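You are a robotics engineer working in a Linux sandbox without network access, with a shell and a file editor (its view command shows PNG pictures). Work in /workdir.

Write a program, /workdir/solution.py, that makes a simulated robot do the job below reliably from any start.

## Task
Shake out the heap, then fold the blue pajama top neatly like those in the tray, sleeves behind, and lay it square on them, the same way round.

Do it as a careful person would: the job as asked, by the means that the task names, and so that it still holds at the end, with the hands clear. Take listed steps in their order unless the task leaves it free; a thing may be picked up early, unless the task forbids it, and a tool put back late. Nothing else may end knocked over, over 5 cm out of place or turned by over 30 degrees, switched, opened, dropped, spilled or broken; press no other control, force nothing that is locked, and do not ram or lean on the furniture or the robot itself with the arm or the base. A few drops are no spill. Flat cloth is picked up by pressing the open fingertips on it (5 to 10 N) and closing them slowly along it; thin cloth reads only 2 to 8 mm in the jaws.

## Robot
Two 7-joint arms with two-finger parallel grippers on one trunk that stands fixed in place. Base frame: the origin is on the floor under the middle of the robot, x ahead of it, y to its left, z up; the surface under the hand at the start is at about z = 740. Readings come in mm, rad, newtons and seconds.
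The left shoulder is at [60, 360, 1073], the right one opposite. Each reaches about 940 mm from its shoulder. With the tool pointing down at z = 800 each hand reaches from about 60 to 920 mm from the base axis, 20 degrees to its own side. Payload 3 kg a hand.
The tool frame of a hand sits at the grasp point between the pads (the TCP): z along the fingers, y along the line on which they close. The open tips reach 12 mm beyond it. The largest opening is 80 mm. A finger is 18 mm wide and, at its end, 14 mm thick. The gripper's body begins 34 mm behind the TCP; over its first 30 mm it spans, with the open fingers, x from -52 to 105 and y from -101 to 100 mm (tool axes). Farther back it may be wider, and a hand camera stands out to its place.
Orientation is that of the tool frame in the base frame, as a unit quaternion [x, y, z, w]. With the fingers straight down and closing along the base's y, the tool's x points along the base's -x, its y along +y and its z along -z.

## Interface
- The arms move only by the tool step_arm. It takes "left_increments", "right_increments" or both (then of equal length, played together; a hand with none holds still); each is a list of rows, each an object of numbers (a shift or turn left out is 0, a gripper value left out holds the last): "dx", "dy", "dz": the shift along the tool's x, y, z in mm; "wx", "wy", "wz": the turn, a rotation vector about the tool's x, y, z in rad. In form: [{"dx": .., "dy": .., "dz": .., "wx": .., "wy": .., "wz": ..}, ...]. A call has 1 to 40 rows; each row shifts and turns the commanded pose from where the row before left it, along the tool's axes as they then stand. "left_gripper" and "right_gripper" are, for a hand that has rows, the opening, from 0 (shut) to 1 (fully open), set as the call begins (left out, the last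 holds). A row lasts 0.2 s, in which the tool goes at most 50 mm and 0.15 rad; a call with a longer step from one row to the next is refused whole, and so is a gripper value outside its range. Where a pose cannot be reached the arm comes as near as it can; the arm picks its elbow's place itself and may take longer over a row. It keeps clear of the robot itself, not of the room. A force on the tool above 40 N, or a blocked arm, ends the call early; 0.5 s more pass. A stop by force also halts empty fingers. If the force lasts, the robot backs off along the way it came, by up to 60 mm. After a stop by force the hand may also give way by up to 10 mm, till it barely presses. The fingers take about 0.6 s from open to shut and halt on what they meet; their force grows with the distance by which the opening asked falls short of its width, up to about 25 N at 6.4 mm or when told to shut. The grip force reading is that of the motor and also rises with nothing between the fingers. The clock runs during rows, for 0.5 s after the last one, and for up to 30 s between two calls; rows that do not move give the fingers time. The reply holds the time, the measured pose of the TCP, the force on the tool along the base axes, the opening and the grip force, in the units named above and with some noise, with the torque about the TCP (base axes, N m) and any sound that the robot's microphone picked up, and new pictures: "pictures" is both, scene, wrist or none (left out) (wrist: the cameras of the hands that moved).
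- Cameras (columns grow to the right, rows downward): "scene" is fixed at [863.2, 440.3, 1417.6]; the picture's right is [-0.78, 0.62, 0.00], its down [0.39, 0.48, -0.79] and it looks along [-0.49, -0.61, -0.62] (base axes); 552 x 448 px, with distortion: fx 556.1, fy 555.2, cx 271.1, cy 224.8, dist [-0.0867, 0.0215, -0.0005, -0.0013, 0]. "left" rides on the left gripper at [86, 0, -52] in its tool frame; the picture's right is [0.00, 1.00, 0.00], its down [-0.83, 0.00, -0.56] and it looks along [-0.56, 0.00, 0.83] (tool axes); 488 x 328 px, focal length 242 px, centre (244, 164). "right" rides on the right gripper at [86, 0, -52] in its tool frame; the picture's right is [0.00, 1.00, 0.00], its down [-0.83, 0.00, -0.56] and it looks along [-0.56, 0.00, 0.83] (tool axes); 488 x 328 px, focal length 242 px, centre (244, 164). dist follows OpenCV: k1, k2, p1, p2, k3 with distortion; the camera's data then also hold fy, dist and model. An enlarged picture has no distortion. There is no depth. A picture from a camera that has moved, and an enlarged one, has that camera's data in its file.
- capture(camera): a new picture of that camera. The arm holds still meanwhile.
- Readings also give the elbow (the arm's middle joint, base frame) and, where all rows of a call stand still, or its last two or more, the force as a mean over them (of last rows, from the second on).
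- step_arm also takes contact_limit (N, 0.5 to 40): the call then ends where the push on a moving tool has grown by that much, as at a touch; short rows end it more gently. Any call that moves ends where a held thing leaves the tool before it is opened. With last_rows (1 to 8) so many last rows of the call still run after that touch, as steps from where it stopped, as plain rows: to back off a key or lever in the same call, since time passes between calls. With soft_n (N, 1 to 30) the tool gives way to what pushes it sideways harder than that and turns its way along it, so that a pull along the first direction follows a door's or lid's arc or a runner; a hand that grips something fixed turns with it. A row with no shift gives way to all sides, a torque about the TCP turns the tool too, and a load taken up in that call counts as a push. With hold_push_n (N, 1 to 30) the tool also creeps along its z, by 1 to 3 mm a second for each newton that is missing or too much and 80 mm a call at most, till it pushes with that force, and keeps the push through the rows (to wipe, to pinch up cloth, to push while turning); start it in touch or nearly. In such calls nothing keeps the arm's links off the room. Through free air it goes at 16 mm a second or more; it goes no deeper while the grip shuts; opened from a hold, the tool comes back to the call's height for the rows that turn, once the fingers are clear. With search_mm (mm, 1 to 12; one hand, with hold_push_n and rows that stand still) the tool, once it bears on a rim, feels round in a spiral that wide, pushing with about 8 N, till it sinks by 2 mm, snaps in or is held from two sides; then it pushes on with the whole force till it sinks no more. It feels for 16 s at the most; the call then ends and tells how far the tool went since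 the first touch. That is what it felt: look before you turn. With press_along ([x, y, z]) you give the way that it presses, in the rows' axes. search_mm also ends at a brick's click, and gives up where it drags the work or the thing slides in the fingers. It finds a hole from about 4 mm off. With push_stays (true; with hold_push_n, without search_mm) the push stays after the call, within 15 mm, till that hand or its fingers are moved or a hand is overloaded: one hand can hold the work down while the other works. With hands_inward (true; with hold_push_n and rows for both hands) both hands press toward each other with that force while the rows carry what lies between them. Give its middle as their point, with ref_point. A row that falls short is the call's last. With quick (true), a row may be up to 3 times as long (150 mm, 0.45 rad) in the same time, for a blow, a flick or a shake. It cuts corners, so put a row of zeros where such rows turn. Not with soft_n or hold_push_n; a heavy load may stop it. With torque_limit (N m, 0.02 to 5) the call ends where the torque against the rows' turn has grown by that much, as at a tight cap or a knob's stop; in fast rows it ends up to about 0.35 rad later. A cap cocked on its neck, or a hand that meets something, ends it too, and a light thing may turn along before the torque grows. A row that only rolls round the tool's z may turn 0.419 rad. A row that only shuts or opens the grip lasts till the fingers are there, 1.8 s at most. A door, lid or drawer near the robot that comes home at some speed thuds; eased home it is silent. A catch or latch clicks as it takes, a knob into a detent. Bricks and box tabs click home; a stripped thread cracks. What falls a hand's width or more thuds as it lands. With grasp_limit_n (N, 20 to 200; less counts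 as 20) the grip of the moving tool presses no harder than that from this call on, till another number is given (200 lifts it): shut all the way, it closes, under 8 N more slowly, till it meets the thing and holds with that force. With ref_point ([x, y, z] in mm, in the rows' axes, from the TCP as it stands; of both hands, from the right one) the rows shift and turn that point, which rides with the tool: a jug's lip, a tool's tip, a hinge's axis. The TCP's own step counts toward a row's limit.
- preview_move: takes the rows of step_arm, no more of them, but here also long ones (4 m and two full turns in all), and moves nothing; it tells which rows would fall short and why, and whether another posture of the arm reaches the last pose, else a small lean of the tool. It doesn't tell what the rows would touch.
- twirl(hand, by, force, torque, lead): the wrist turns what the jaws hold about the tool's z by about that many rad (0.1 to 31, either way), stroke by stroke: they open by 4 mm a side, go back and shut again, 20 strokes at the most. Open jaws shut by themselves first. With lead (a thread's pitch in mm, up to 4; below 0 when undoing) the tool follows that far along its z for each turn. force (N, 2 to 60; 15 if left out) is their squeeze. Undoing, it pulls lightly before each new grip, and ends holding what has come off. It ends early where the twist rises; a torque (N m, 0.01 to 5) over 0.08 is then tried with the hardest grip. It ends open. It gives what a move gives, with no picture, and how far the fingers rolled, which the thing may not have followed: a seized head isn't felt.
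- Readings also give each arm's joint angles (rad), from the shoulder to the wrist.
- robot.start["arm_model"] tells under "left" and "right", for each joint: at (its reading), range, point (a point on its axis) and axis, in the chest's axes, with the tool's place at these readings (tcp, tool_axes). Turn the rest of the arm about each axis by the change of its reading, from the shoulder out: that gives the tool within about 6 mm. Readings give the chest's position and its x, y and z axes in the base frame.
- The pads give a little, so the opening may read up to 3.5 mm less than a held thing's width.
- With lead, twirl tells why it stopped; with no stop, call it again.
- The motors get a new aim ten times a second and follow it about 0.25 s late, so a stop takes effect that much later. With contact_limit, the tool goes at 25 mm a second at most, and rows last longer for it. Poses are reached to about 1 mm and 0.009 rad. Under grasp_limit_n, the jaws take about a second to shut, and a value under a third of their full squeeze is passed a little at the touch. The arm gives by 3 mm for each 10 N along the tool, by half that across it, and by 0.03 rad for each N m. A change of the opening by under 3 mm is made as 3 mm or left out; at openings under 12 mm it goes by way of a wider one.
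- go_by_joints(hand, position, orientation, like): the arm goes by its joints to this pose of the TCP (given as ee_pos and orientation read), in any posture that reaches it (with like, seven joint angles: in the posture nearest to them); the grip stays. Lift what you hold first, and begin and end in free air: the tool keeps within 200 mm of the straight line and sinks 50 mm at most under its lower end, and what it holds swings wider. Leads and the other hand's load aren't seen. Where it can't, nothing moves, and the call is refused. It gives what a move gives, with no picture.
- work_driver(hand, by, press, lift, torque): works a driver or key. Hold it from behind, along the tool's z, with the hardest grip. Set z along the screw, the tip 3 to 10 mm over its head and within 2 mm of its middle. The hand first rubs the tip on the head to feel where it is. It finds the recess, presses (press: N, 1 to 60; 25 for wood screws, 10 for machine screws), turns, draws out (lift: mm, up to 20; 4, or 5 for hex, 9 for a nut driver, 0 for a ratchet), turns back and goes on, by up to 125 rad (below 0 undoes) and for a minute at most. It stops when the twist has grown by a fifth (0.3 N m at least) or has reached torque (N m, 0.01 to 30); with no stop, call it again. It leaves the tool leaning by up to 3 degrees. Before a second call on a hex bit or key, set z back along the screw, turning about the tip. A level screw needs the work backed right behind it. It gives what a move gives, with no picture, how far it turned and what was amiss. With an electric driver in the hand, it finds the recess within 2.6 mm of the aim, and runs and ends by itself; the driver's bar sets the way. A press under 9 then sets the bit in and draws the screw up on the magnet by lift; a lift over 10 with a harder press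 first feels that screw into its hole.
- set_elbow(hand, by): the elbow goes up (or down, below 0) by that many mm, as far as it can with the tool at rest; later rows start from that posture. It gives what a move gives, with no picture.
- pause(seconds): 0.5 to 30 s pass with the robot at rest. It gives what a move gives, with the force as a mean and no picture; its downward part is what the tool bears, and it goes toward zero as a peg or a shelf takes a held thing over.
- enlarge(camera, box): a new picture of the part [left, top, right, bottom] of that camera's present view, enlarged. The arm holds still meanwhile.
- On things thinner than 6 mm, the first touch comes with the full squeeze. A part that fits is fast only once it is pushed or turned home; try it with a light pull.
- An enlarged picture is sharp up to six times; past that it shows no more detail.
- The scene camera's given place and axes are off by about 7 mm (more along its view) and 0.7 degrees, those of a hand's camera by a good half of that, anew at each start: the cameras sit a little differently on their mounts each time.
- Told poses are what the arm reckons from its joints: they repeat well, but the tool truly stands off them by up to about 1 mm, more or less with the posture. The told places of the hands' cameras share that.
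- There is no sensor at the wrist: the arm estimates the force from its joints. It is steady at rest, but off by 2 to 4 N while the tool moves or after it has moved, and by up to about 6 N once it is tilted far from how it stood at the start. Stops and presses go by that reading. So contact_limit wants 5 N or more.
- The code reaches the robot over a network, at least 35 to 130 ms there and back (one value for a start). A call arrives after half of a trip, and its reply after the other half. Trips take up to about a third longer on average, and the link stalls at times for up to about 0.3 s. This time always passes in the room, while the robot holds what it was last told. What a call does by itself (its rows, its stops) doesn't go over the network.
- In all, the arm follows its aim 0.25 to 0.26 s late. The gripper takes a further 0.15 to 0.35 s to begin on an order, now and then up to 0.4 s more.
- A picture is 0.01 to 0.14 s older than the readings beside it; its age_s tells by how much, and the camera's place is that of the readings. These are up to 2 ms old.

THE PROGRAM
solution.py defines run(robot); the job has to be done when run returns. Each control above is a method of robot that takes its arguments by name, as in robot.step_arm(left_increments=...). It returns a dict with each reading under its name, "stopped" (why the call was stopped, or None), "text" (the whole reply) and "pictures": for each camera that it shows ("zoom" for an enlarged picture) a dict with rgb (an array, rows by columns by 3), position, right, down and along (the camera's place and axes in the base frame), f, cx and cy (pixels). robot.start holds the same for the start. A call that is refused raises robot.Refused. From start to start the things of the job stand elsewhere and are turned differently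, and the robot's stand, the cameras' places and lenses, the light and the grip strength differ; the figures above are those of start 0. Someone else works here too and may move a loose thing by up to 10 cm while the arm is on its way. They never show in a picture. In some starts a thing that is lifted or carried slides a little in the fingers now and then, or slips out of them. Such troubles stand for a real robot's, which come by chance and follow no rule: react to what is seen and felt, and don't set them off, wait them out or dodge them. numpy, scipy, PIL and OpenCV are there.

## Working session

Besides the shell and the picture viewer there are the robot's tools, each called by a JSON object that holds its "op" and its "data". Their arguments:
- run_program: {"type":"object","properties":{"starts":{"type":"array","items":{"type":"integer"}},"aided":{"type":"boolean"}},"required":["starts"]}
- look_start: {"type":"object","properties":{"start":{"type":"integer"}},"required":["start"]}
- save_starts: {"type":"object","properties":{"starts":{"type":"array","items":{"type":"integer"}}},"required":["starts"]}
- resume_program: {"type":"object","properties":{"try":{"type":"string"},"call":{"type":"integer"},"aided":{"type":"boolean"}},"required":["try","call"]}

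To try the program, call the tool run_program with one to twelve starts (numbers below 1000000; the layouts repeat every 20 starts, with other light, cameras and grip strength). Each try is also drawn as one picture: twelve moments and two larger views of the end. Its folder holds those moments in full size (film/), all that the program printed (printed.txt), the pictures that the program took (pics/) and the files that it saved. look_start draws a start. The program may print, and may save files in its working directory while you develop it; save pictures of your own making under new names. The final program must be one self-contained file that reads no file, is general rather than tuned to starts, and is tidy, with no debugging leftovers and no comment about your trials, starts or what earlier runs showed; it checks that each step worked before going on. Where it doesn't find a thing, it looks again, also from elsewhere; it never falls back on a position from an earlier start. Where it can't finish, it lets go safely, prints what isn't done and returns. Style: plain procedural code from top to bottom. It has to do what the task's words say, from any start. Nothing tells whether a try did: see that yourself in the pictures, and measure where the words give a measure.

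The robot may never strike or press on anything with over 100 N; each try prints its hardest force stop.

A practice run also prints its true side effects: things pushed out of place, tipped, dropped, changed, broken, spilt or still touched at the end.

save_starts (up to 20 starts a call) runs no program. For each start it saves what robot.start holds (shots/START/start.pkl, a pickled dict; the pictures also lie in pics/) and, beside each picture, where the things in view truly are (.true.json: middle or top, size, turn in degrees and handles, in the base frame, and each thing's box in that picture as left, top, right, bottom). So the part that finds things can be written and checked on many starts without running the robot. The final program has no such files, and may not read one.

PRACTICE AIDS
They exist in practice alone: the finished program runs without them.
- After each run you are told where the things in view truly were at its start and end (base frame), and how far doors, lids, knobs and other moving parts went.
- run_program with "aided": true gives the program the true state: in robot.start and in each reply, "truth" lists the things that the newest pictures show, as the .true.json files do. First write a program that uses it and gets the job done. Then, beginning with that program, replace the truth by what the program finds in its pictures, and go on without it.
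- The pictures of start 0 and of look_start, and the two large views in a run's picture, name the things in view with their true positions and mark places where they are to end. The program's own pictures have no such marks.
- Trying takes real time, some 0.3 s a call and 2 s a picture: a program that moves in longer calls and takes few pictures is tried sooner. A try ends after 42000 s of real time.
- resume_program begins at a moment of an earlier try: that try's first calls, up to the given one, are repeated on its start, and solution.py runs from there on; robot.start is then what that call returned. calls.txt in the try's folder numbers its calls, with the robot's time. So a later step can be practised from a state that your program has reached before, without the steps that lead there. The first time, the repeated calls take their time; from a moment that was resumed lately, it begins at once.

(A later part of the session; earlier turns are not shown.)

```bash
cd /workdir && ls -la . src dev runs && wc -l src/* && cat src/a_head.py src/b_move.py
```

```text
.:
total 80
drwxr-xr-x  8 agent agent  4096 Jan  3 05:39 .
drwxr-xr-x 22 root  root   4096 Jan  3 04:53 ..
drwxr-xr-x  4 agent agent  4096 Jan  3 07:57 dev
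drwxr-xr-x  2 agent agent  4096 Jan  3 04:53 pics
drwxr-xr-x 59 agent agent  4096 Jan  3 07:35 runs
drwxr-xr-x 22 agent agent  4096 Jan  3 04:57 shots
-rw-r--r--  1 agent agent 46115 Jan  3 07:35 solution.py
drwxr-xr-x  2 agent agent  4096 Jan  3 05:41 src
drwxr-xr-x  3 agent agent  4096 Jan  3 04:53 start0

dev:
total 144
drwxr-xr-x 4 agent agent 4096 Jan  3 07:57 .
drwxr-xr-x 8 agent agent 4096 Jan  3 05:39 ..
-rw-r--r-- 1 agent agent  873 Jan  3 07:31 air_common.py
-rw-r--r-- 1 agent agent 6219 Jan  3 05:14 base0.py
-rw-r--r-- 1 agent agent  477 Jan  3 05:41 build.py
-rw-r--r-- 1 agent agent 1309 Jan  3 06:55 dry.py
-rw-r--r-- 1 agent agent  983 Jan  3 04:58 e1.py
-rw-r--r-- 1 agent agent 1389 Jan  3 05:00 e2.py
-rw-r--r-- 1 agent agent 2013 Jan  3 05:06 e3.py
-rw-r--r-- 1 agent agent  955 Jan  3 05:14 e4.py
-rw-r--r-- 1 agent agent 3812 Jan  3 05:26 e5.py
-rw-r--r-- 1 agent agent  420 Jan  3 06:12 ed.py
-rw-r--r-- 1 agent agent  968 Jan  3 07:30 fin.py
-rw-r--r-- 1 agent agent 2798 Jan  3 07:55 hook.py
-rw-r--r-- 1 agent agent 2562 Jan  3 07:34 kin.py
-rw-r--r-- 1 agent agent  448 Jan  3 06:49 lay.py
-rw-r--r-- 1 agent agent  283 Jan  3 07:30 lg.sh
-rw-r--r-- 1 agent agent  893 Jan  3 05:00 mont.py
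-rw-r--r-- 1 agent agent  438 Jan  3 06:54 off.py
-rw-r--r-- 1 agent agent  887 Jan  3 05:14 ov.py
-rw-r--r-- 1 agent agent 1264 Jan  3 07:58 reh.py
-rw-r--r-- 1 agent agent  225 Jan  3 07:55 reh.sh
-rw-r--r-- 1 agent agent  926 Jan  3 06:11 rv.py
-rw-r--r-- 1 agent agent 4123 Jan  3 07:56 sim.py
drwxr-xr-x 2 agent agent 4096 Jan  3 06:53 src_009
drwxr-xr-x 2 agent agent 4096 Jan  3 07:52 src_012
-rw-r--r-- 1 agent agent  714 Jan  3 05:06 tab.py
-rw-r--r-- 1 agent agent  239 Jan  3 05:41 v1.py
-rw-r--r-- 1 agent agent  277 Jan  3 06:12 v2.py
-rw-r--r-- 1 agent agent  406 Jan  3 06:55 v3.py
-rw-r--r-- 1 agent agent 3255 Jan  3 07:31 v4.py
-rw-r--r-- 1 agent agent 2937 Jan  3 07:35 v5.py
-rw-r--r-- 1 agent agent 1343 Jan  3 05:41 vis.py
-rw-r--r-- 1 agent agent 2972 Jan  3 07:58 world.py

runs:
total 316
drwxr-xr-x 59 agent agent  4096 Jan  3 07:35 .
drwxr-xr-x  8 agent agent  4096 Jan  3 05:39 ..
drwxr-xr-x  3 agent agent  4096 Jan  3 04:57 002_start7
drwxr-xr-x  4 agent agent  4096 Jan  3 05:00 003_start0
drwxr-xr-x  4 agent agent  4096 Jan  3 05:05 004_start0
drwxr-xr-x  4 agent agent  4096 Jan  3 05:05 004_start13
drwxr-xr-x  4 agent agent  4096 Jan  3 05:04 004_start3
drwxr-xr-x  4 agent agent  4096 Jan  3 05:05 004_start6
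drwxr-xr-x  4 agent agent  4096 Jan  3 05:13 005_start0
drwxr-xr-x  4 agent agent  4096 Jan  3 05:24 006_start0
drwxr-xr-x  4 agent agent  4096 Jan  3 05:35 007_start0
drwxr-xr-x  4 agent agent  4096 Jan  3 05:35 007_start12
drwxr-xr-x  4 agent agent  4096 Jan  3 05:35 007_start13
drwxr-xr-x  4 agent agent  4096 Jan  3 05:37 007_start14
drwxr-xr-x  4 agent agent  4096 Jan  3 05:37 007_start2
drwxr-xr-x  4 agent agent  4096 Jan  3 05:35 007_start3
drwxr-xr-x  4 agent agent  4096 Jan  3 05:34 007_start7
drwxr-xr-x  4 agent agent  4096 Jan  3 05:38 007_start8
drwxr-xr-x  4 agent agent  4096 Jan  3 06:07 008_start0
drwxr-xr-x  4 agent agent  4096 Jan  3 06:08 008_start12
drwxr-xr-x  4 agent agent  4096 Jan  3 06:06 008_start14
drwxr-xr-x  4 agent agent  4096 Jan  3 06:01 008_start16
drwxr-xr-x  4 agent agent  4096 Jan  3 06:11 008_start19
drwxr-xr-x  4 agent agent  4096 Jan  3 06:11 008_start2
drwxr-xr-x  4 agent agent  4096 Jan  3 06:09 008_start3
drwxr-xr-x  4 agent agent  4096 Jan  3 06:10 008_start4
drwxr-xr-x  4 agent agent  4096 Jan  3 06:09 008_start7
drwxr-xr-x  4 agent agent  4096 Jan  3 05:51 008_start8
drwxr-xr-x  4 agent agent  4096 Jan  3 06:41 009_start0
drwxr-xr-x  4 agent agent  4096 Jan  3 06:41 009_start12
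drwxr-xr-x  4 agent agent 12288 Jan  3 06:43 009_start14
drwxr-xr-x  4 agent agent  4096 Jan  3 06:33 009_start16
drwxr-xr-x  4 agent agent  4096 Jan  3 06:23 009_start19
drwxr-xr-x  4 agent agent 12288 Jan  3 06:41 009_start2
drwxr-xr-x  4 agent agent 12288 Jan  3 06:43 009_start3
drwxr-xr-x  4 agent agent  4096 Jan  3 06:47 009_start4
drwxr-xr-x  4 agent agent  4096 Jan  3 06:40 009_start7
drwxr-xr-x  4 agent agent 12288 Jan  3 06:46 009_start8
drwxr-xr-x  4 agent agent 12288 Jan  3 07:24 010_start0
drwxr-xr-x  4 agent agent  4096 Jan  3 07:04 010_start1
drwxr-xr-x  4 agent agent 12288 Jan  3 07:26 010_start10
drwxr-xr-x  4 agent agent  4096 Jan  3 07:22 010_start12
drwxr-xr-x  4 agent agent 12288 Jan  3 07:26 010_start14
drwxr-xr-x  4 agent agent 12288 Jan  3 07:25 010_start16
drwxr-xr-x  4 agent agent  4096 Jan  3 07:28 010_start19
drwxr-xr-x  4 agent agent 12288 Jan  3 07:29 010_start2
drwxr-xr-x  4 agent agent 12288 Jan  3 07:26 010_start3
drwxr-xr-x  4 agent agent  4096 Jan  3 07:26 010_start4
drwxr-xr-x  4 agent agent  4096 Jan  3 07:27 010_start7
drwxr-xr-x  4 agent agent  4096 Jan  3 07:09 010_start8
drwxr-xr-x  4 agent agent  4096 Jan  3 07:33 011_start12
drwxr-xr-x  4 agent agent  4096 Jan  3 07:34 011_start19
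drwxr-xr-x  4 agent agent  4096 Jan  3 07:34 011_start4
drwxr-xr-x  4 agent agent  4096 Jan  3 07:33 011_start8
drwxr-xr-x  4 agent agent  4096 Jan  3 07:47 012_start11
drwxr-xr-x  4 agent agent  4096 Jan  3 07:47 012_start18
drwxr-xr-x  4 agent agent  4096 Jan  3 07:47 012_start2
drwxr-xr-x  4 agent agent  4096 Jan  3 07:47 012_start5
drwxr-xr-x  4 agent agent  4096 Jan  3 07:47 012_start6

src:
total 68
drwxr-xr-x 2 agent agent  4096 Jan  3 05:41 .
drwxr-xr-x 8 agent agent  4096 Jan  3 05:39 ..
-rw-r--r-- 1 agent agent  3228 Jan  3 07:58 a_head.py
-rw-r--r-- 1 agent agent  9235 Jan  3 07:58 b_move.py
-rw-r--r-- 1 agent agent 10515 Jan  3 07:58 c_see.py
-rw-r--r-- 1 agent agent  4359 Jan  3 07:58 d_look.py
-rw-r--r-- 1 agent agent 20487 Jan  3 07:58 e_work.py
   82 src/a_head.py
  179 src/b_move.py
  220 src/c_see.py
   82 src/d_look.py
  414 src/e_work.py
  977 total
"""Shake out the blue pajama top, fold it and lay it on the pile in the tray.

Lengths are in mm and angles in degrees. A hand's pose is [x, y, z, yaw, lean_x, lean_y]:
at yaw 0 the fingers close along the base's y, and the lean tells which way they point.
A garment's frame is (origin, heading): u runs from the collar to the hem, v across.
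"""
import cv2
import numpy as np
from scipy import ndimage, optimize, spatial
from scipy.spatial.transform import Rotation

HANDS = ("left", "right")
SIDE = {"left": 1, "right": -1}
SHOULDER = {hand: np.array([60.0, 360.0 * SIDE[hand], 1073.0]) for hand in HANDS}
REACH = 932.0
FINGERTIP = 14.0
FINGERS_DOWN = np.diag([-1.0, 1.0, -1.0])
TABLE_Z = 740.0

# Balls (x, y, z, radius, berth) that cover a gripper with its camera, in the tool frame, and the
# forearm, from the wrist joint back (x) and to the left (y). The berth is what the robot keeps
# clear around them; where it lacks that room, it swings an elbow out wide.
HAND_BALLS = np.array([[0, -72, -64, 34, 36], [0, 72, -64, 34, 36], [0, 0, -72, 48, 32], [84, 0, -55, 26, 15],
                       [62, 0, -122, 26, 15], [0, 0, -135, 50, 36], [0, 0, -195, 52, 41], [0, 0, -242, 52, 30]])
FOREARM_BALLS = np.array([[0, 0, 0, 52, 48], [0, 80, 0, 55, 0], [90, 0, 0, 30, 58], [100, 80, 0, 35, 0],
                          [180, 30, 0, 55, 30], [270, 0, 0, 60, 30], [370, 0, 0, 110, 0]])
RADII, BERTHS = np.vstack([HAND_BALLS, FOREARM_BALLS])[:, 3:].T
COLUMN_BALLS = np.array([[0, 0, 0, 110], [0, 0, -130, 90], [0, 0, -250, 90]])

# The map of the table as seen from above.
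CELL = 2.0
MAP_X = np.arange(120.0, 1100.0, CELL)
MAP_Y = np.arange(-800.0, 700.0, CELL)
MAP_XY = np.stack(np.meshgrid(MAP_X, MAP_Y, indexing="ij"), -1)

# The cut of the top: half of its outline (u, v) when it lies flat.
LENGTH = 431.0
HALF_WIDTH = 158.0
OUTLINE = {
    "yoke": [(16, 0), (13, 28), (0, 53), (17, 72), (42, 135)],
    "sleeve": [(42, 135), (103, 247), (180, 201), (173, 161)],
    "side": [(200, HALF_WIDTH), (LENGTH, HALF_WIDTH)],
    "hem": [(LENGTH, HALF_WIDTH), (LENGTH, 0)],
}
CUFF_GRIP = np.array([110.0, 205.0])
HEM_GRIP = np.array([LENGTH - 16, HALF_WIDTH - 16])

# The robot's latest readings, and what it has seen of the pile and the table.
NOW = {}
SCENE = {}
PICS = "none"  # DEV


# ---------------------------------------------------------------- geometry

def unit(angle):
    return np.array([np.cos(np.radians(angle)), np.sin(np.radians(angle))])


def heading(vector):
    return float(np.degrees(np.arctan2(vector[1], vector[0])))


def wrap(angle, period=360.0):
    return (angle + period / 2) % period - period / 2


def to_base(frame, uv):
    return frame[0] + np.asarray(uv, float) @ np.array([unit(frame[1]), unit(frame[1] + 90)])


def to_frame(frame, xy):
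    return (np.asarray(xy, float) - frame[0]) @ np.array([unit(frame[1]), unit(frame[1] + 90)]).T


def along_line(corners, spacing=6.0):
    """Evenly spaced points on a polyline."""
    corners = np.asarray(corners, float)
    run_length = np.r_[0, np.cumsum(np.linalg.norm(np.diff(corners, axis=0), axis=1))]
    at = np.arange(spacing / 2, run_length[-1], spacing)
    return np.stack([np.interp(at, run_length, corners[:, i]) for i in (0, 1)], -1)


# ---------------------------------------------------------------- moving

def lean_matrix(lean):
    lean = np.asarray(lean, float)
    turn = np.stack([lean[..., 1], -lean[..., 0], np.zeros(lean.shape[:-1])], -1)
    return Rotation.from_rotvec(turn, degrees=True).as_matrix()


def tool_axes(pose):
    pose = np.asarray(pose, float)
    yaw = Rotation.from_rotvec(pose[..., 3:4] * [0, 0, 1], degrees=True).as_matrix()
    return lean_matrix(pose[..., 4:]) @ yaw @ FINGERS_DOWN


def pose_of(hand):
    axes = Rotation.from_quat(NOW[hand + "_orientation"]).as_matrix()
    lean = np.degrees(np.arccos(np.clip(-axes[2, 2], -1, 1))) * unit(heading(axes[:, 2]))
    yaw = heading(-(lean_matrix(lean).T @ axes)[:, 0])
    return np.array([*NOW[hand + "_ee_pos"], wrap(yaw + 70 * SIDE[hand]) - 70 * SIDE[hand], *lean])


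def shifted(poses, shift):
    return {hand: pose + np.r_[shift, 0, 0, 0] for hand, pose in poses.items()}


def raised(poses, by):
    return shifted(poses, [0, 0, by])


def normed(vectors):
    return vectors / np.linalg.norm(vectors, axis=-1, keepdims=True)


def beyond(value, limit, scale):
    return (np.maximum((value - limit) / scale, 0)) ** 2


def arm_shape(hand, poses):
    """For each pose, with the elbow up: the balls that cover the arm, and how hard the pose is on its joints."""
    axes = tool_axes(poses)
    fingers = axes[..., 2]
    flange = poses[:, :3] - 207 * fingers - SHOULDER[hand]
    axle = normed(np.cross([0, 0, 1], flange))
    for _ in range(2):
        offset = normed(np.cross(fingers, axle))
        wrist = flange - 88 * offset
        reach = np.linalg.norm(wrist, axis=1, keepdims=True)
        bend = 0.21 + np.arccos(np.clip((reach ** 2 + 393 ** 2 - 327 ** 2) / (2 * 393 * reach), -1, 0.99))
        left = normed(np.cross([0, 0, 1], wrist))
        forearm = (np.cos(bend) * wrist + np.sin(bend) * np.cross(left, wrist)) / reach
        axle = np.cross(forearm, fingers) + 0.5 * left
    balls = np.hstack([poses[:, None, :3] + HAND_BALLS[:, :3] @ axes.transpose(0, 2, 1),
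                       (SHOULDER[hand] + wrist)[:, None] + FOREARM_BALLS[:, :2] @ np.stack([-forearm, normed(axle)], 1)])
    wind = np.degrees(np.arctan2(-np.sum(offset * axes[..., 1], 1), -np.sum(offset * axes[..., 0], 1)))
    rough = poses[:, 3] - np.degrees(np.arctan2(wrist[:, 1], wrist[:, 0]))
    wind = SIDE[hand] * (rough + wrap(wind - rough))
    straight = 1.2 * np.abs(np.sum(fingers * left, 1)) - np.sum(np.cross(forearm, fingers) * left, 1)
    return balls, np.stack([beyond(reach[:, 0], 670, 22), beyond(np.linalg.norm(wrist * [1, 1, 0.6], axis=1), 262, -15),
                            beyond(np.abs(wind + 45), 115, 18), beyond(straight, -0.2, 0.2)], 1)


def awkwardness(pairs, floor):
    """For each pair of poses: measures of how near the arms come to their limits, each other, the walls and the floor."""
    (left, left_strain), (right, right_strain) = (arm_shape(hand, pairs[:, i]) for i, hand in enumerate(HANDS))
    room = RADII + BERTHS
    apart = (np.linalg.norm(left[:, :, None] - right[:, None], axis=-1) - room).min(2) - room
    measures = [left_strain, right_strain, beyond(apart, 28, -9)]
    for balls, other in ((left, "right"), (right, "left")):
        column = np.linalg.norm(balls[:, :, None] - SHOULDER[other] - COLUMN_BALLS[:, :3], axis=-1) - COLUMN_BALLS[:, 3]
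        measures += [beyond((column.min(2) - room).min(1), 28, -9), beyond((balls[..., 2] - RADII).min(1), floor + 8, -6),
                     beyond((balls[..., 1] + RADII).max(1), SCENE["left"] - 15, 12),
                     beyond((balls[..., 1] - RADII).min(1), SCENE["right"] + 15, -12)]
    return np.column_stack(measures)


def easy_pose(hand, place, yaw):
    """A pose for one hand by itself: upright, but leaning a little where it is near its shoulder or far from it."""
    arm = np.asarray(place[:2]) - SHOULDER[hand][:2]
    return np.r_[place, yaw, np.interp(np.linalg.norm(arm), [250, 360, 730, 860], [-26, 0, 0, 30]) * normed(arm)]


def parked():
    return {hand: easy_pose(hand, [480, 300 * SIDE[hand], 1170], -90 * SIDE[hand]) for hand in HANDS}


def within_reach(pair):
    """A pair of places, drawn in together if one of them lies beyond its arm's reach."""
    for place, hand in zip(pair, HANDS):
        arm = place - SHOULDER[hand]
        excess = np.linalg.norm(arm[:2]) - np.sqrt(REACH ** 2 - arm[2] ** 2)
        pair = pair - max(excess, 0) * np.r_[normed(arm[:2]), 0]
    return pair


def plan_course(places, closing, slack, turning=True):
    """Poses for both hands that pinch at the first pair of places and take the cloth through the others.

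    The fingers close along the heading closing, give or take the slack, and then turn with the line
    between the hands. They lean only as far as reach and room demand. None if that can't be done.
    """
    places = np.array([places[0], *map(within_reach, places[1:])])
    count = len(places)
    turns = turning * np.unwrap([heading(left - right) for left, right in places], period=360)
    floor = np.minimum(places[:, :, 2].min(1), places[count // 2:, :, 2].min())
    level = np.r_[2, 0.15 * (places[1:, :, 2].min(1) < floor[1:] + 15)][:, None]

    def pairs_of(values):
        yaws = values[:, None, :2, None] + (turns - turns[0])[:, None, None]
        leans = values[:, 2:].reshape(-1, count, 2, 2)
        upward = lean_matrix(leans.reshape(-1, 2))[:, :, 2].reshape(-1, count, 2, 3)
        return np.concatenate([places + FINGERTIP * (upward - [0, 0, 1]), yaws, leans], -1)

    def faults(values):
        pairs = pairs_of(values)
        yaws, leans = pairs[..., 3], pairs[..., 4:]
        pitch, roll = (np.sum(leans * np.moveaxis(unit(yaws + turn), 0, -1), -1) for turn in (0, 90))
        parts = [awkwardness(pairs.reshape(-1, 2, 6), np.tile(floor, len(values))), leans / 45,
                 np.diff(leans, axis=1) / 20, (pitch - pitch[:, :1]) / 25, roll * level, wrap(yaws[:, 0] + 90 - closing, 180) / slack]
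        return np.hstack([part.reshape(len(values), -1) for part in parts])

    def slopes(values):
        both = faults(values + 0.05 * np.eye(len(values) + 1, len(values)))
        return (both[:-1] - both[-1]).T / 0.05

    choices = [wrap(closing + np.array([90, 270]) + 70 * SIDE[hand]) - 70 * SIDE[hand] for hand in HANDS]
    fits = [optimize.least_squares(lambda values: faults(values[None])[0], np.r_[left, right, [0, -15, 0, 15] * count],
                                   slopes, ftol=0.003, max_nfev=40, x_scale=10.0) for left in choices[0] for right in choices[1]]
    pairs = pairs_of(min(fits, key=lambda fit: fit.cost).x[None])[0]
    note("plan", awkwardness(pairs, floor).max(), np.unravel_index(awkwardness(pairs, floor).argmax(), awkwardness(pairs, floor).shape), pairs[0])
    return [dict(zip(HANDS, pair)) for pair in pairs] if awkwardness(pairs, floor).max() < 6 else None


def play(robot, paths, grip=None, **settings):
    """One step_arm call that takes each hand through its poses; returns why it stopped, or None."""
    for hand, path in paths.items():
        path = np.array([pose_of(hand), *path])
        axes = tool_axes(path)
        shifts = np.einsum("nij,ni->nj", axes[:-1], np.diff(path[:, :3], axis=0))
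        turns = Rotation.from_matrix(axes[:-1].transpose(0, 2, 1) @ axes[1:]).as_rotvec()
        settings[hand + "_increments"] = [dict(zip(("dx", "dy", "dz", "wx", "wy", "wz"), row))
                                          for row in np.round(np.hstack([shifts, turns]), 5).tolist()]
        if grip is not None:
            settings[hand + "_gripper"] = grip / 80.0
    NOW.update(robot.step_arm(**settings))
    return NOW["stopped"]


def hold_still(robot, hands, rows, **settings):
    return play(robot, {hand: [pose_of(hand)] * rows for hand in hands}, **settings)


def rows_through(waypoints, step):
    paths = {hand: [pose_of(hand)] for hand in waypoints[0]}
    for goal in waypoints:
        changes = [goal[hand] - path[-1] for hand, path in paths.items()]
        count = max(max(np.linalg.norm(c[:3]) / step, np.linalg.norm(c[3:]) / 7.5) for c in changes)
        for hand, path in paths.items():
            path.extend(np.linspace(path[-1], goal[hand], int(count) + 2)[1:])
    return {hand: path[1:] for hand, path in paths.items()}


def move(robot, *waypoints, step=42.0, **settings):
    """Take the hands through the waypoints, keeping the elbows up; raises RuntimeError if they don't get there."""
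    paths = rows_through(waypoints, step)
    while any(paths.values()):
        part = {hand: path[:24] for hand, path in paths.items()}
        stopped = play(robot, part, **settings)
        if stopped:
            raise RuntimeError(stopped)
        for hand, path in part.items():
            if np.linalg.norm(pose_of(hand)[:3] - path[-1][:3]) > 20:
                raise RuntimeError(f"the {hand} hand fell short of its goal")
            wrist = arm_shape(hand, path[-1][None])[0][0, len(HAND_BALLS)] - SHOULDER[hand]
            if abs((NOW[hand + "_elbow"] - SHOULDER[hand])[:2] @ unit(heading(wrist) + 90)) > 60 and NOW[hand + "_joint angles"][5] > 0.6:
                NOW.update(robot.set_elbow(hand=hand, by=200))
        paths = {hand: path[24:] for hand, path in paths.items()}
```

```bash
cd /workdir && cat src/c_see.py
```

```text
# ---------------------------------------------------------------- seeing

def project(picture, points):
    ray = np.asarray(points, float) - picture["position"]
    depth = np.maximum(ray @ picture["along"], 1.0)
    return np.stack([picture["cx"] + picture["f"] * (ray @ picture["right"]) / depth,
                     picture["cy"] + picture["f"] * (ray @ picture["down"]) / depth], -1)


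def top_view(picture, z):
    """A hand camera's picture drawn on the map at height z, and where on the map it has a free view."""
    pixels = project(picture, np.dstack([MAP_XY, np.full(MAP_XY.shape[:2], z)])).astype(np.float32)
    column, row = pixels[..., 0], pixels[..., 1]
    rows, columns = picture["rgb"].shape[:2]
    seen = (column > 1) & (column < columns - 2) & (row > 1) & (row < rows - 2)
    seen &= (row - picture["cy"]) / picture["f"] < 0.25  # the fingers fill the picture's foot
    rgb = cv2.remap(cv2.GaussianBlur(picture["rgb"], (0, 0), 0.7), column, row, cv2.INTER_LINEAR)
    return rgb.astype(np.float32), seen


def is_blue(rgb):
    return (rgb[..., 2] > 1.13 * rgb[..., 0] + 2) & (rgb[..., 1] > 1.04 * rgb[..., 0])


def red_patch(picture, z):
    """The largest red patch of a picture on the map, and whether it is wholly in view."""
    rgb, seen = top_view(picture, z)
    tint = rgb / np.median(picture["rgb"][:220].reshape(-1, 3), axis=0)
    patch = largest_patch((tint[..., 0] > 1.4 * tint[..., 1]) & (tint[..., 2] > 0.8 * tint[..., 1])
                          & (tint[..., 0] > 0.42) & seen)
    return patch, bool(seen[ndimage.binary_dilation(patch, iterations=2)].all())


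def largest_patch(mask):
    labels, count = ndimage.label(ndimage.binary_opening(mask))
    if count == 0:
        return np.zeros_like(mask)
    return ndimage.binary_fill_holes(labels == 1 + np.argmax(np.bincount(labels.ravel())[1:]))


def area(mask):
    return float(mask.sum()) * CELL ** 2


def border(mask):
    """The outline of a patch on the map, as points in order."""
    contours, _ = cv2.findContours(mask.astype(np.uint8), cv2.RETR_EXTERNAL, cv2.CHAIN_APPROX_NONE)
    cells = max(contours, key=len)[:, 0]
    return MAP_XY[cells[:, 1], cells[:, 0]]


def sample(image, xy):
    cells = (np.asarray(xy, float).reshape(-1, 2) - MAP_XY[0, 0]) / CELL
    return ndimage.map_coordinates(np.asarray(image, np.float32), cells.T, order=1, mode="nearest")


def map_cloth(pictures, z):
    """The blue top on the map, with its yellow chest print; None if the pictures don't show it."""
    covered = np.ones(MAP_XY.shape[:2], bool)
    in_view = np.zeros_like(covered)
    printed = np.zeros_like(covered)
    for picture in pictures:
        rgb, seen = top_view(picture, z)
        blue = is_blue(rgb) & seen
        if blue.any() and (seen & ~blue).any():
            table = np.median(rgb[ndimage.binary_dilation(blue, iterations=20) & seen & ~blue], axis=0)
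            tint = rgb / table
            enclosed = cv2.morphologyEx(blue.astype(np.uint8), cv2.MORPH_CLOSE, np.ones((41, 41))) > 0
            yellow = ndimage.binary_opening((tint[..., 2] < 0.72 * tint[..., 1]) & (tint[..., 1] > 0.85) & enclosed)
            printed |= yellow
            blue |= ndimage.binary_dilation(yellow, iterations=2) & enclosed
        covered &= blue | ~seen
        in_view |= seen
    mask = largest_patch(ndimage.binary_closing(covered & in_view, iterations=2))
    if area(mask) < 4000:
        return None
    depth = ndimage.distance_transform_edt(mask) - ndimage.distance_transform_edt(~mask)
    return {"mask": mask, "depth": (depth * CELL).astype(np.float32), "border": border(mask),
            "middle": MAP_XY[mask].mean(0), "z": z, "print": printed & mask,
            "whole": bool(in_view[ndimage.binary_dilation(mask, iterations=3)].all())}


def fit_cut(cloth):
    """The frame in which the top's cut agrees best with the cloth's outline."""
    half = np.vstack([along_line(part) for part in OUTLINE.values()])
    points = np.vstack([half, half[::-1] * [1, -1]])
    step, reach = 3 * CELL, 48
    near_edge = np.exp(-0.5 * (cloth["depth"][::3, ::3] / 8) ** 2)
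    near_edge = np.pad(near_edge, reach).astype(np.float32)
    inside = np.pad(cloth["mask"][::3, ::3], reach).astype(np.float32)
    centre = np.array([LENGTH / 2, 0])
    best = (-1.0, None)
    for angle in range(0, 360, 3):
        cells = np.round(to_base((0, angle), points - centre) / step).astype(np.int32) + reach
        line = np.zeros((2 * reach + 1,) * 2, np.float32)
        np.add.at(line, (cells[:, 0], cells[:, 1]), 1 / len(cells))
        shape = cv2.fillPoly(np.zeros_like(line), [cells[:, ::-1].copy()], 1 / float(inside.sum()))
        score = cv2.matchTemplate(near_edge, line, cv2.TM_CCORR) + cv2.matchTemplate(inside, shape, cv2.TM_CCORR)
        if score.max() > best[0]:
            i, j = np.unravel_index(score.argmax(), score.shape)
            best = (score.max(), (MAP_XY[3 * i, 3 * j], angle))
    middle, angle = best[1]
    return settle(cloth, (to_base((middle, angle), -centre), angle), points)


def settle(cloth, frame, points, scale=8.0):
    """Shift and turn a frame a little so that these (u, v) come to lie on the cloth's edge."""
    centre = points.mean(0)

    def misses(p):
        return sample(cloth["depth"], to_base((p[:2], p[2]), points - centre)).astype(float)

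    def slopes(p):
        return np.stack([misses(p + nudge) - misses(p - nudge) for nudge in 0.5 * np.eye(3)], -1)

    fit = optimize.least_squares(misses, np.r_[to_base(frame, centre), frame[1]], slopes, loss="arctan", f_scale=scale).x
    return to_base((fit[:2], fit[2]), -centre), wrap(fit[2])


def refit(cloth, frame, side):
    """The top's frame when only this side of it still lies spread."""
    points = np.vstack([along_line(OUTLINE[part]) * [1, half] for part in ("yoke", "side", "hem") for half in (1, -1)])
    points = points[points[:, 1] * side > -65]
    return settle(cloth, settle(cloth, frame, points, 30.0), points)


def agreement(cloth, frame, part, within, sides=(1, -1)):
    """The share of a part of the cut's outline that the cloth's edge follows."""
    points = np.vstack([along_line(OUTLINE[part]) * [1, side] for side in sides])
    return float(np.mean(np.abs(sample(cloth["depth"], to_base(frame, points))) < within))


def sleeve_share(cloth, frame, side):
    """How much of a spread sleeve's area lies outside the body on this side."""
    u, v = to_frame(frame, MAP_XY[cloth["mask"]]).T
    return area((side * v > HALF_WIDTH + 8) & (u < 230)) / 6000


def face_up(cloth):
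    return area(cloth["print"]) > 1200


def mismatch(cloth, picture, spot):
    """The share of the cloth around a spot on which a new picture and the map disagree."""
    rgb, seen = top_view(picture, cloth["z"])
    seen &= np.linalg.norm(MAP_XY - spot, axis=-1) < 60
    blue = is_blue(rgb) | cloth["print"]
    return area((blue ^ cloth["mask"]) & seen) / max(area((blue | cloth["mask"]) & seen), 1)


def outside(packet, points):
    """How far the points lie outside a folded garment's rectangle."""
    uv = to_frame((packet["middle"], packet["frame"][1]), points)
    return (np.abs(uv) - [packet["length"] / 2, packet["width"] / 2]).max(-1)


def pile_strays(picture):
    """Whether a picture shows part of the pile away from where it was measured."""
    patch, _ = red_patch(picture, SCENE["pile"]["top"] - 10)
    note("stray", area(patch), area(patch & (outside(SCENE["pile"], MAP_XY) > 15)))
    return area(patch & (np.abs(outside(SCENE["pile"], MAP_XY) - 80) < 65)) > 1200


def map_pile(pictures):
    """The top garment of the pile, from two views: its frame, length, width and height; or None."""
    rays = []
    for picture in pictures:
        patch, whole = red_patch(picture, TABLE_Z)
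        if area(patch) < 20000 or not whole:
            return None
        foot = MAP_XY[patch].mean(0)
        rays.append((foot, (picture["position"][:2] - foot) / (picture["position"][2] - TABLE_Z)))
    slant = rays[0][1] - rays[1][1]
    z = TABLE_Z + float(np.clip((rays[1][0] - rays[0][0]) @ slant / (slant @ slant), 10, 150))
    patch, _ = red_patch(pictures[-1], z)
    middle, _, angle = cv2.minAreaRect(border(patch).astype(np.float32))
    frames = [(np.array(middle), angle + turn) for turn in (0, 90, 180, 270)]
    pile = measure_packet(patch, max(frames, key=lambda frame: neck_depth(patch, frame))[1])
    pile["top"] = z + 10  # the red patch includes the garment's flanks
    return pile


def neck_depth(mask, frame):
    """How far the middle of the patch's low-u end lies behind the two collar tips."""
    u, v = to_frame(frame, MAP_XY[mask]).T
    return u[np.abs(v) < 15].min() - max(u[v > 25].min(), u[v < -25].min())


def measure_packet(mask, angle):
    """The rectangle of a folded garment whose u runs roughly along angle, and what sticks out of it."""
    points = MAP_XY[mask]
    frame = (points.mean(0), angle)
    for _ in range(3):
        u, v = to_frame(frame, points).T
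        at = np.linspace(u.min() + 0.22 * np.ptp(u), u.max() - 0.1 * np.ptp(u), 21)
        edges = np.array([[v[np.abs(u - a) < 2].min(), v[np.abs(u - a) < 2].max()] for a in at])
        slope = np.median((edges[10:] - edges[:-10]).mean(1)) / (at[10] - at[0])
        frame = (frame[0], frame[1] + np.degrees(np.arctan(slope)))
    low, high = np.median(edges, axis=0)
    frame = (to_base(frame, [u.min(), (low + high) / 2]), wrap(frame[1]))
    u, v = to_frame(frame, points).T
    ends = [u[np.abs(v - a) < 2].max() for a in np.linspace(-0.4, 0.4, 17) * (high - low)]
    length = float(np.median(ends))
    return {"frame": frame, "middle": to_base(frame, [length / 2, 0]), "length": length, "width": float(high - low),
            "excess": float(max(np.abs(v).max() - (high - low) / 2, u.max() - length)),
            "fill": area(mask) / (length * (high - low))}


def table_edge(picture, start, direction):
    """The first straight edge that runs across the table, going from start in this direction."""
    rgb, seen = top_view(picture, TABLE_Z)
    uv = np.stack(np.meshgrid(np.arange(0, 440, 2), np.arange(-150, 150, 2), indexing="ij"), -1)
    points = to_base((start, direction), uv)
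    shade = np.stack([np.log(sample(rgb[..., i], points) + 10).reshape(uv.shape[:2]) for i in range(3)], -1)
    change = np.percentile(np.abs(shade[4:] - shade[:-4]).max(-1), 35, axis=1)
    ends = (change > 0.13) | (sample(seen, points).reshape(uv.shape[:2])[4:].mean(1) < 0.7)
    return to_base((start, direction), [2 * np.argmax(np.r_[ends, True]) + 4, 0])
```

```bash
cd /workdir && cat src/d_look.py
```

```text
# ---------------------------------------------------------------- looking

def close_up(robot, hand, picture, points):
    """An enlarged picture of the part of a hand camera's view that holds these points."""
    pixels = project(picture, points)
    rows, columns = picture["rgb"].shape[:2]
    low = np.clip(pixels.min(0) - 12, 0, [columns - 60, rows - 60])
    high = np.clip(pixels.max(0) + 12, low + 60, [columns, rows])
    return robot.enlarge(camera=hand, box=[int(value) for value in (*low, *high)])["pictures"]["zoom"]


def look_at_cloth(robot, near, z=TABLE_Z + 4):
    """Map the top with both hand cameras from above, from other places too if it isn't wholly in view."""
    others = [(560, 0), (560, 200), (560, -200)]
    cloth = None
    for _ in range(4):
        x, y = np.clip(near, [430, -130], [560, 130])
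        poses = {hand: np.array([x, y + 165 * SIDE[hand], 1170, -90 * SIDE[hand], 0,
                                 np.clip((near[1] - y) / 9, -20, 20) + 8 * SIDE[hand]]) for hand in HANDS}
        move(robot, poses, grip=80)
        pictures = {hand: robot.capture(camera=hand)["pictures"][hand] for hand in HANDS}
        cloth = map_cloth([pictures[hand] for hand in HANDS], z)
        if cloth and cloth["whole"]:
            edge = np.c_[cloth["border"], np.full(len(cloth["border"]), z)]
            cloth = map_cloth([close_up(robot, hand, pictures[hand], edge) for hand in HANDS], z) or cloth
            break
        near = cloth["middle"] if cloth else others.pop() if others else near
    if cloth is None:
        raise RuntimeError("the blue top is nowhere to be seen")
    return cloth


def picture_over(robot, point, z):
    """A hand camera's picture from above a point, with the other hand out of the way."""
    hand = "left" if point[1] > 0 else "right"
    x = np.clip(point[0] + 60, 400, 620)
    move(robot, {**parked(), hand: np.array([x, point[1], z, 0, (point[0] + 60 - x) / 7 - 26, 0])}, grip=80)
    return robot.capture(camera=hand)["pictures"][hand]


def look_at_pile(robot, near=None):
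    """Find the pile and measure it from two places."""
    searches = [(440, -360), (640, -360), (440, 300), (640, 300)]
    while True:
        if near is not None:
            pictures = [picture_over(robot, near + [0, np.sign(near[1]) * dy], 1050) for dy in (-140, 20)]
            pile = map_pile(pictures)
            if pile and pile["fill"] > 0.85:
                return {**pile, "picture": pictures[-1]}
        if not searches:
            raise RuntimeError("the pile in the tray is nowhere to be seen")
        patch, _ = red_patch(picture_over(robot, searches.pop(0), 1170), TABLE_Z + 40)
        near = MAP_XY[patch].mean(0) if area(patch) > 8000 else None


def look_at_stack(robot):
    """The top on the pile, seen from over two corners: its map, its measures and how far its edges are off the pile's."""
    pile = SCENE["pile"]
    frame, size = (pile["middle"], pile["frame"][1]), np.array([pile["length"], pile["width"]])
    pictures = [picture_over(robot, to_base(frame, 0.3 * size * sign), 1080) for sign in (1, -1)]
    cloth = map_cloth(pictures, pile["top"] + 5)
    if cloth is None:
        raise RuntimeError("the top is not on the pile")
    close_up(robot, "right", pictures[-1], at_height(to_base(frame, [[u, v] for u in (-140, 140) for v in (-120, 120)]), 790))  # DEV
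    packet = measure_packet(cloth["mask"], frame[1])
    uv = to_frame(frame, cloth["border"])
    note("final", packet, area(cloth["print"]), "off", np.r_[-uv.min(0), uv.max(0)] - np.r_[size, size] / 2 - 6)
    return cloth, packet, float(np.abs(np.r_[-uv.min(0), uv.max(0)] - np.r_[size, size] / 2 - 6).max())


def survey(robot):
    """Find the pile, the table's near edge and how far to each side the arms have room."""
    pile = SCENE["pile"] = look_at_pile(robot)
    tray_side, free_side = HANDS if pile["middle"][1] > 0 else HANDS[::-1]
    start = pile["middle"] + [0, 190 * SIDE[tray_side]]
    SCENE[tray_side] = np.clip(table_edge(pile["picture"], start, 90 * SIDE[tray_side])[1], start[1] - 90, start[1] + 90)
    start = np.array([500.0, 250 * SIDE[free_side]])
    picture = picture_over(robot, [440, 280 * SIDE[free_side]], 1170)
    SCENE["edge"] = table_edge(picture, start, 180)[0]
    SCENE[free_side] = table_edge(picture, start, 90 * SIDE[free_side])[1]
    note("scene", SCENE)
```

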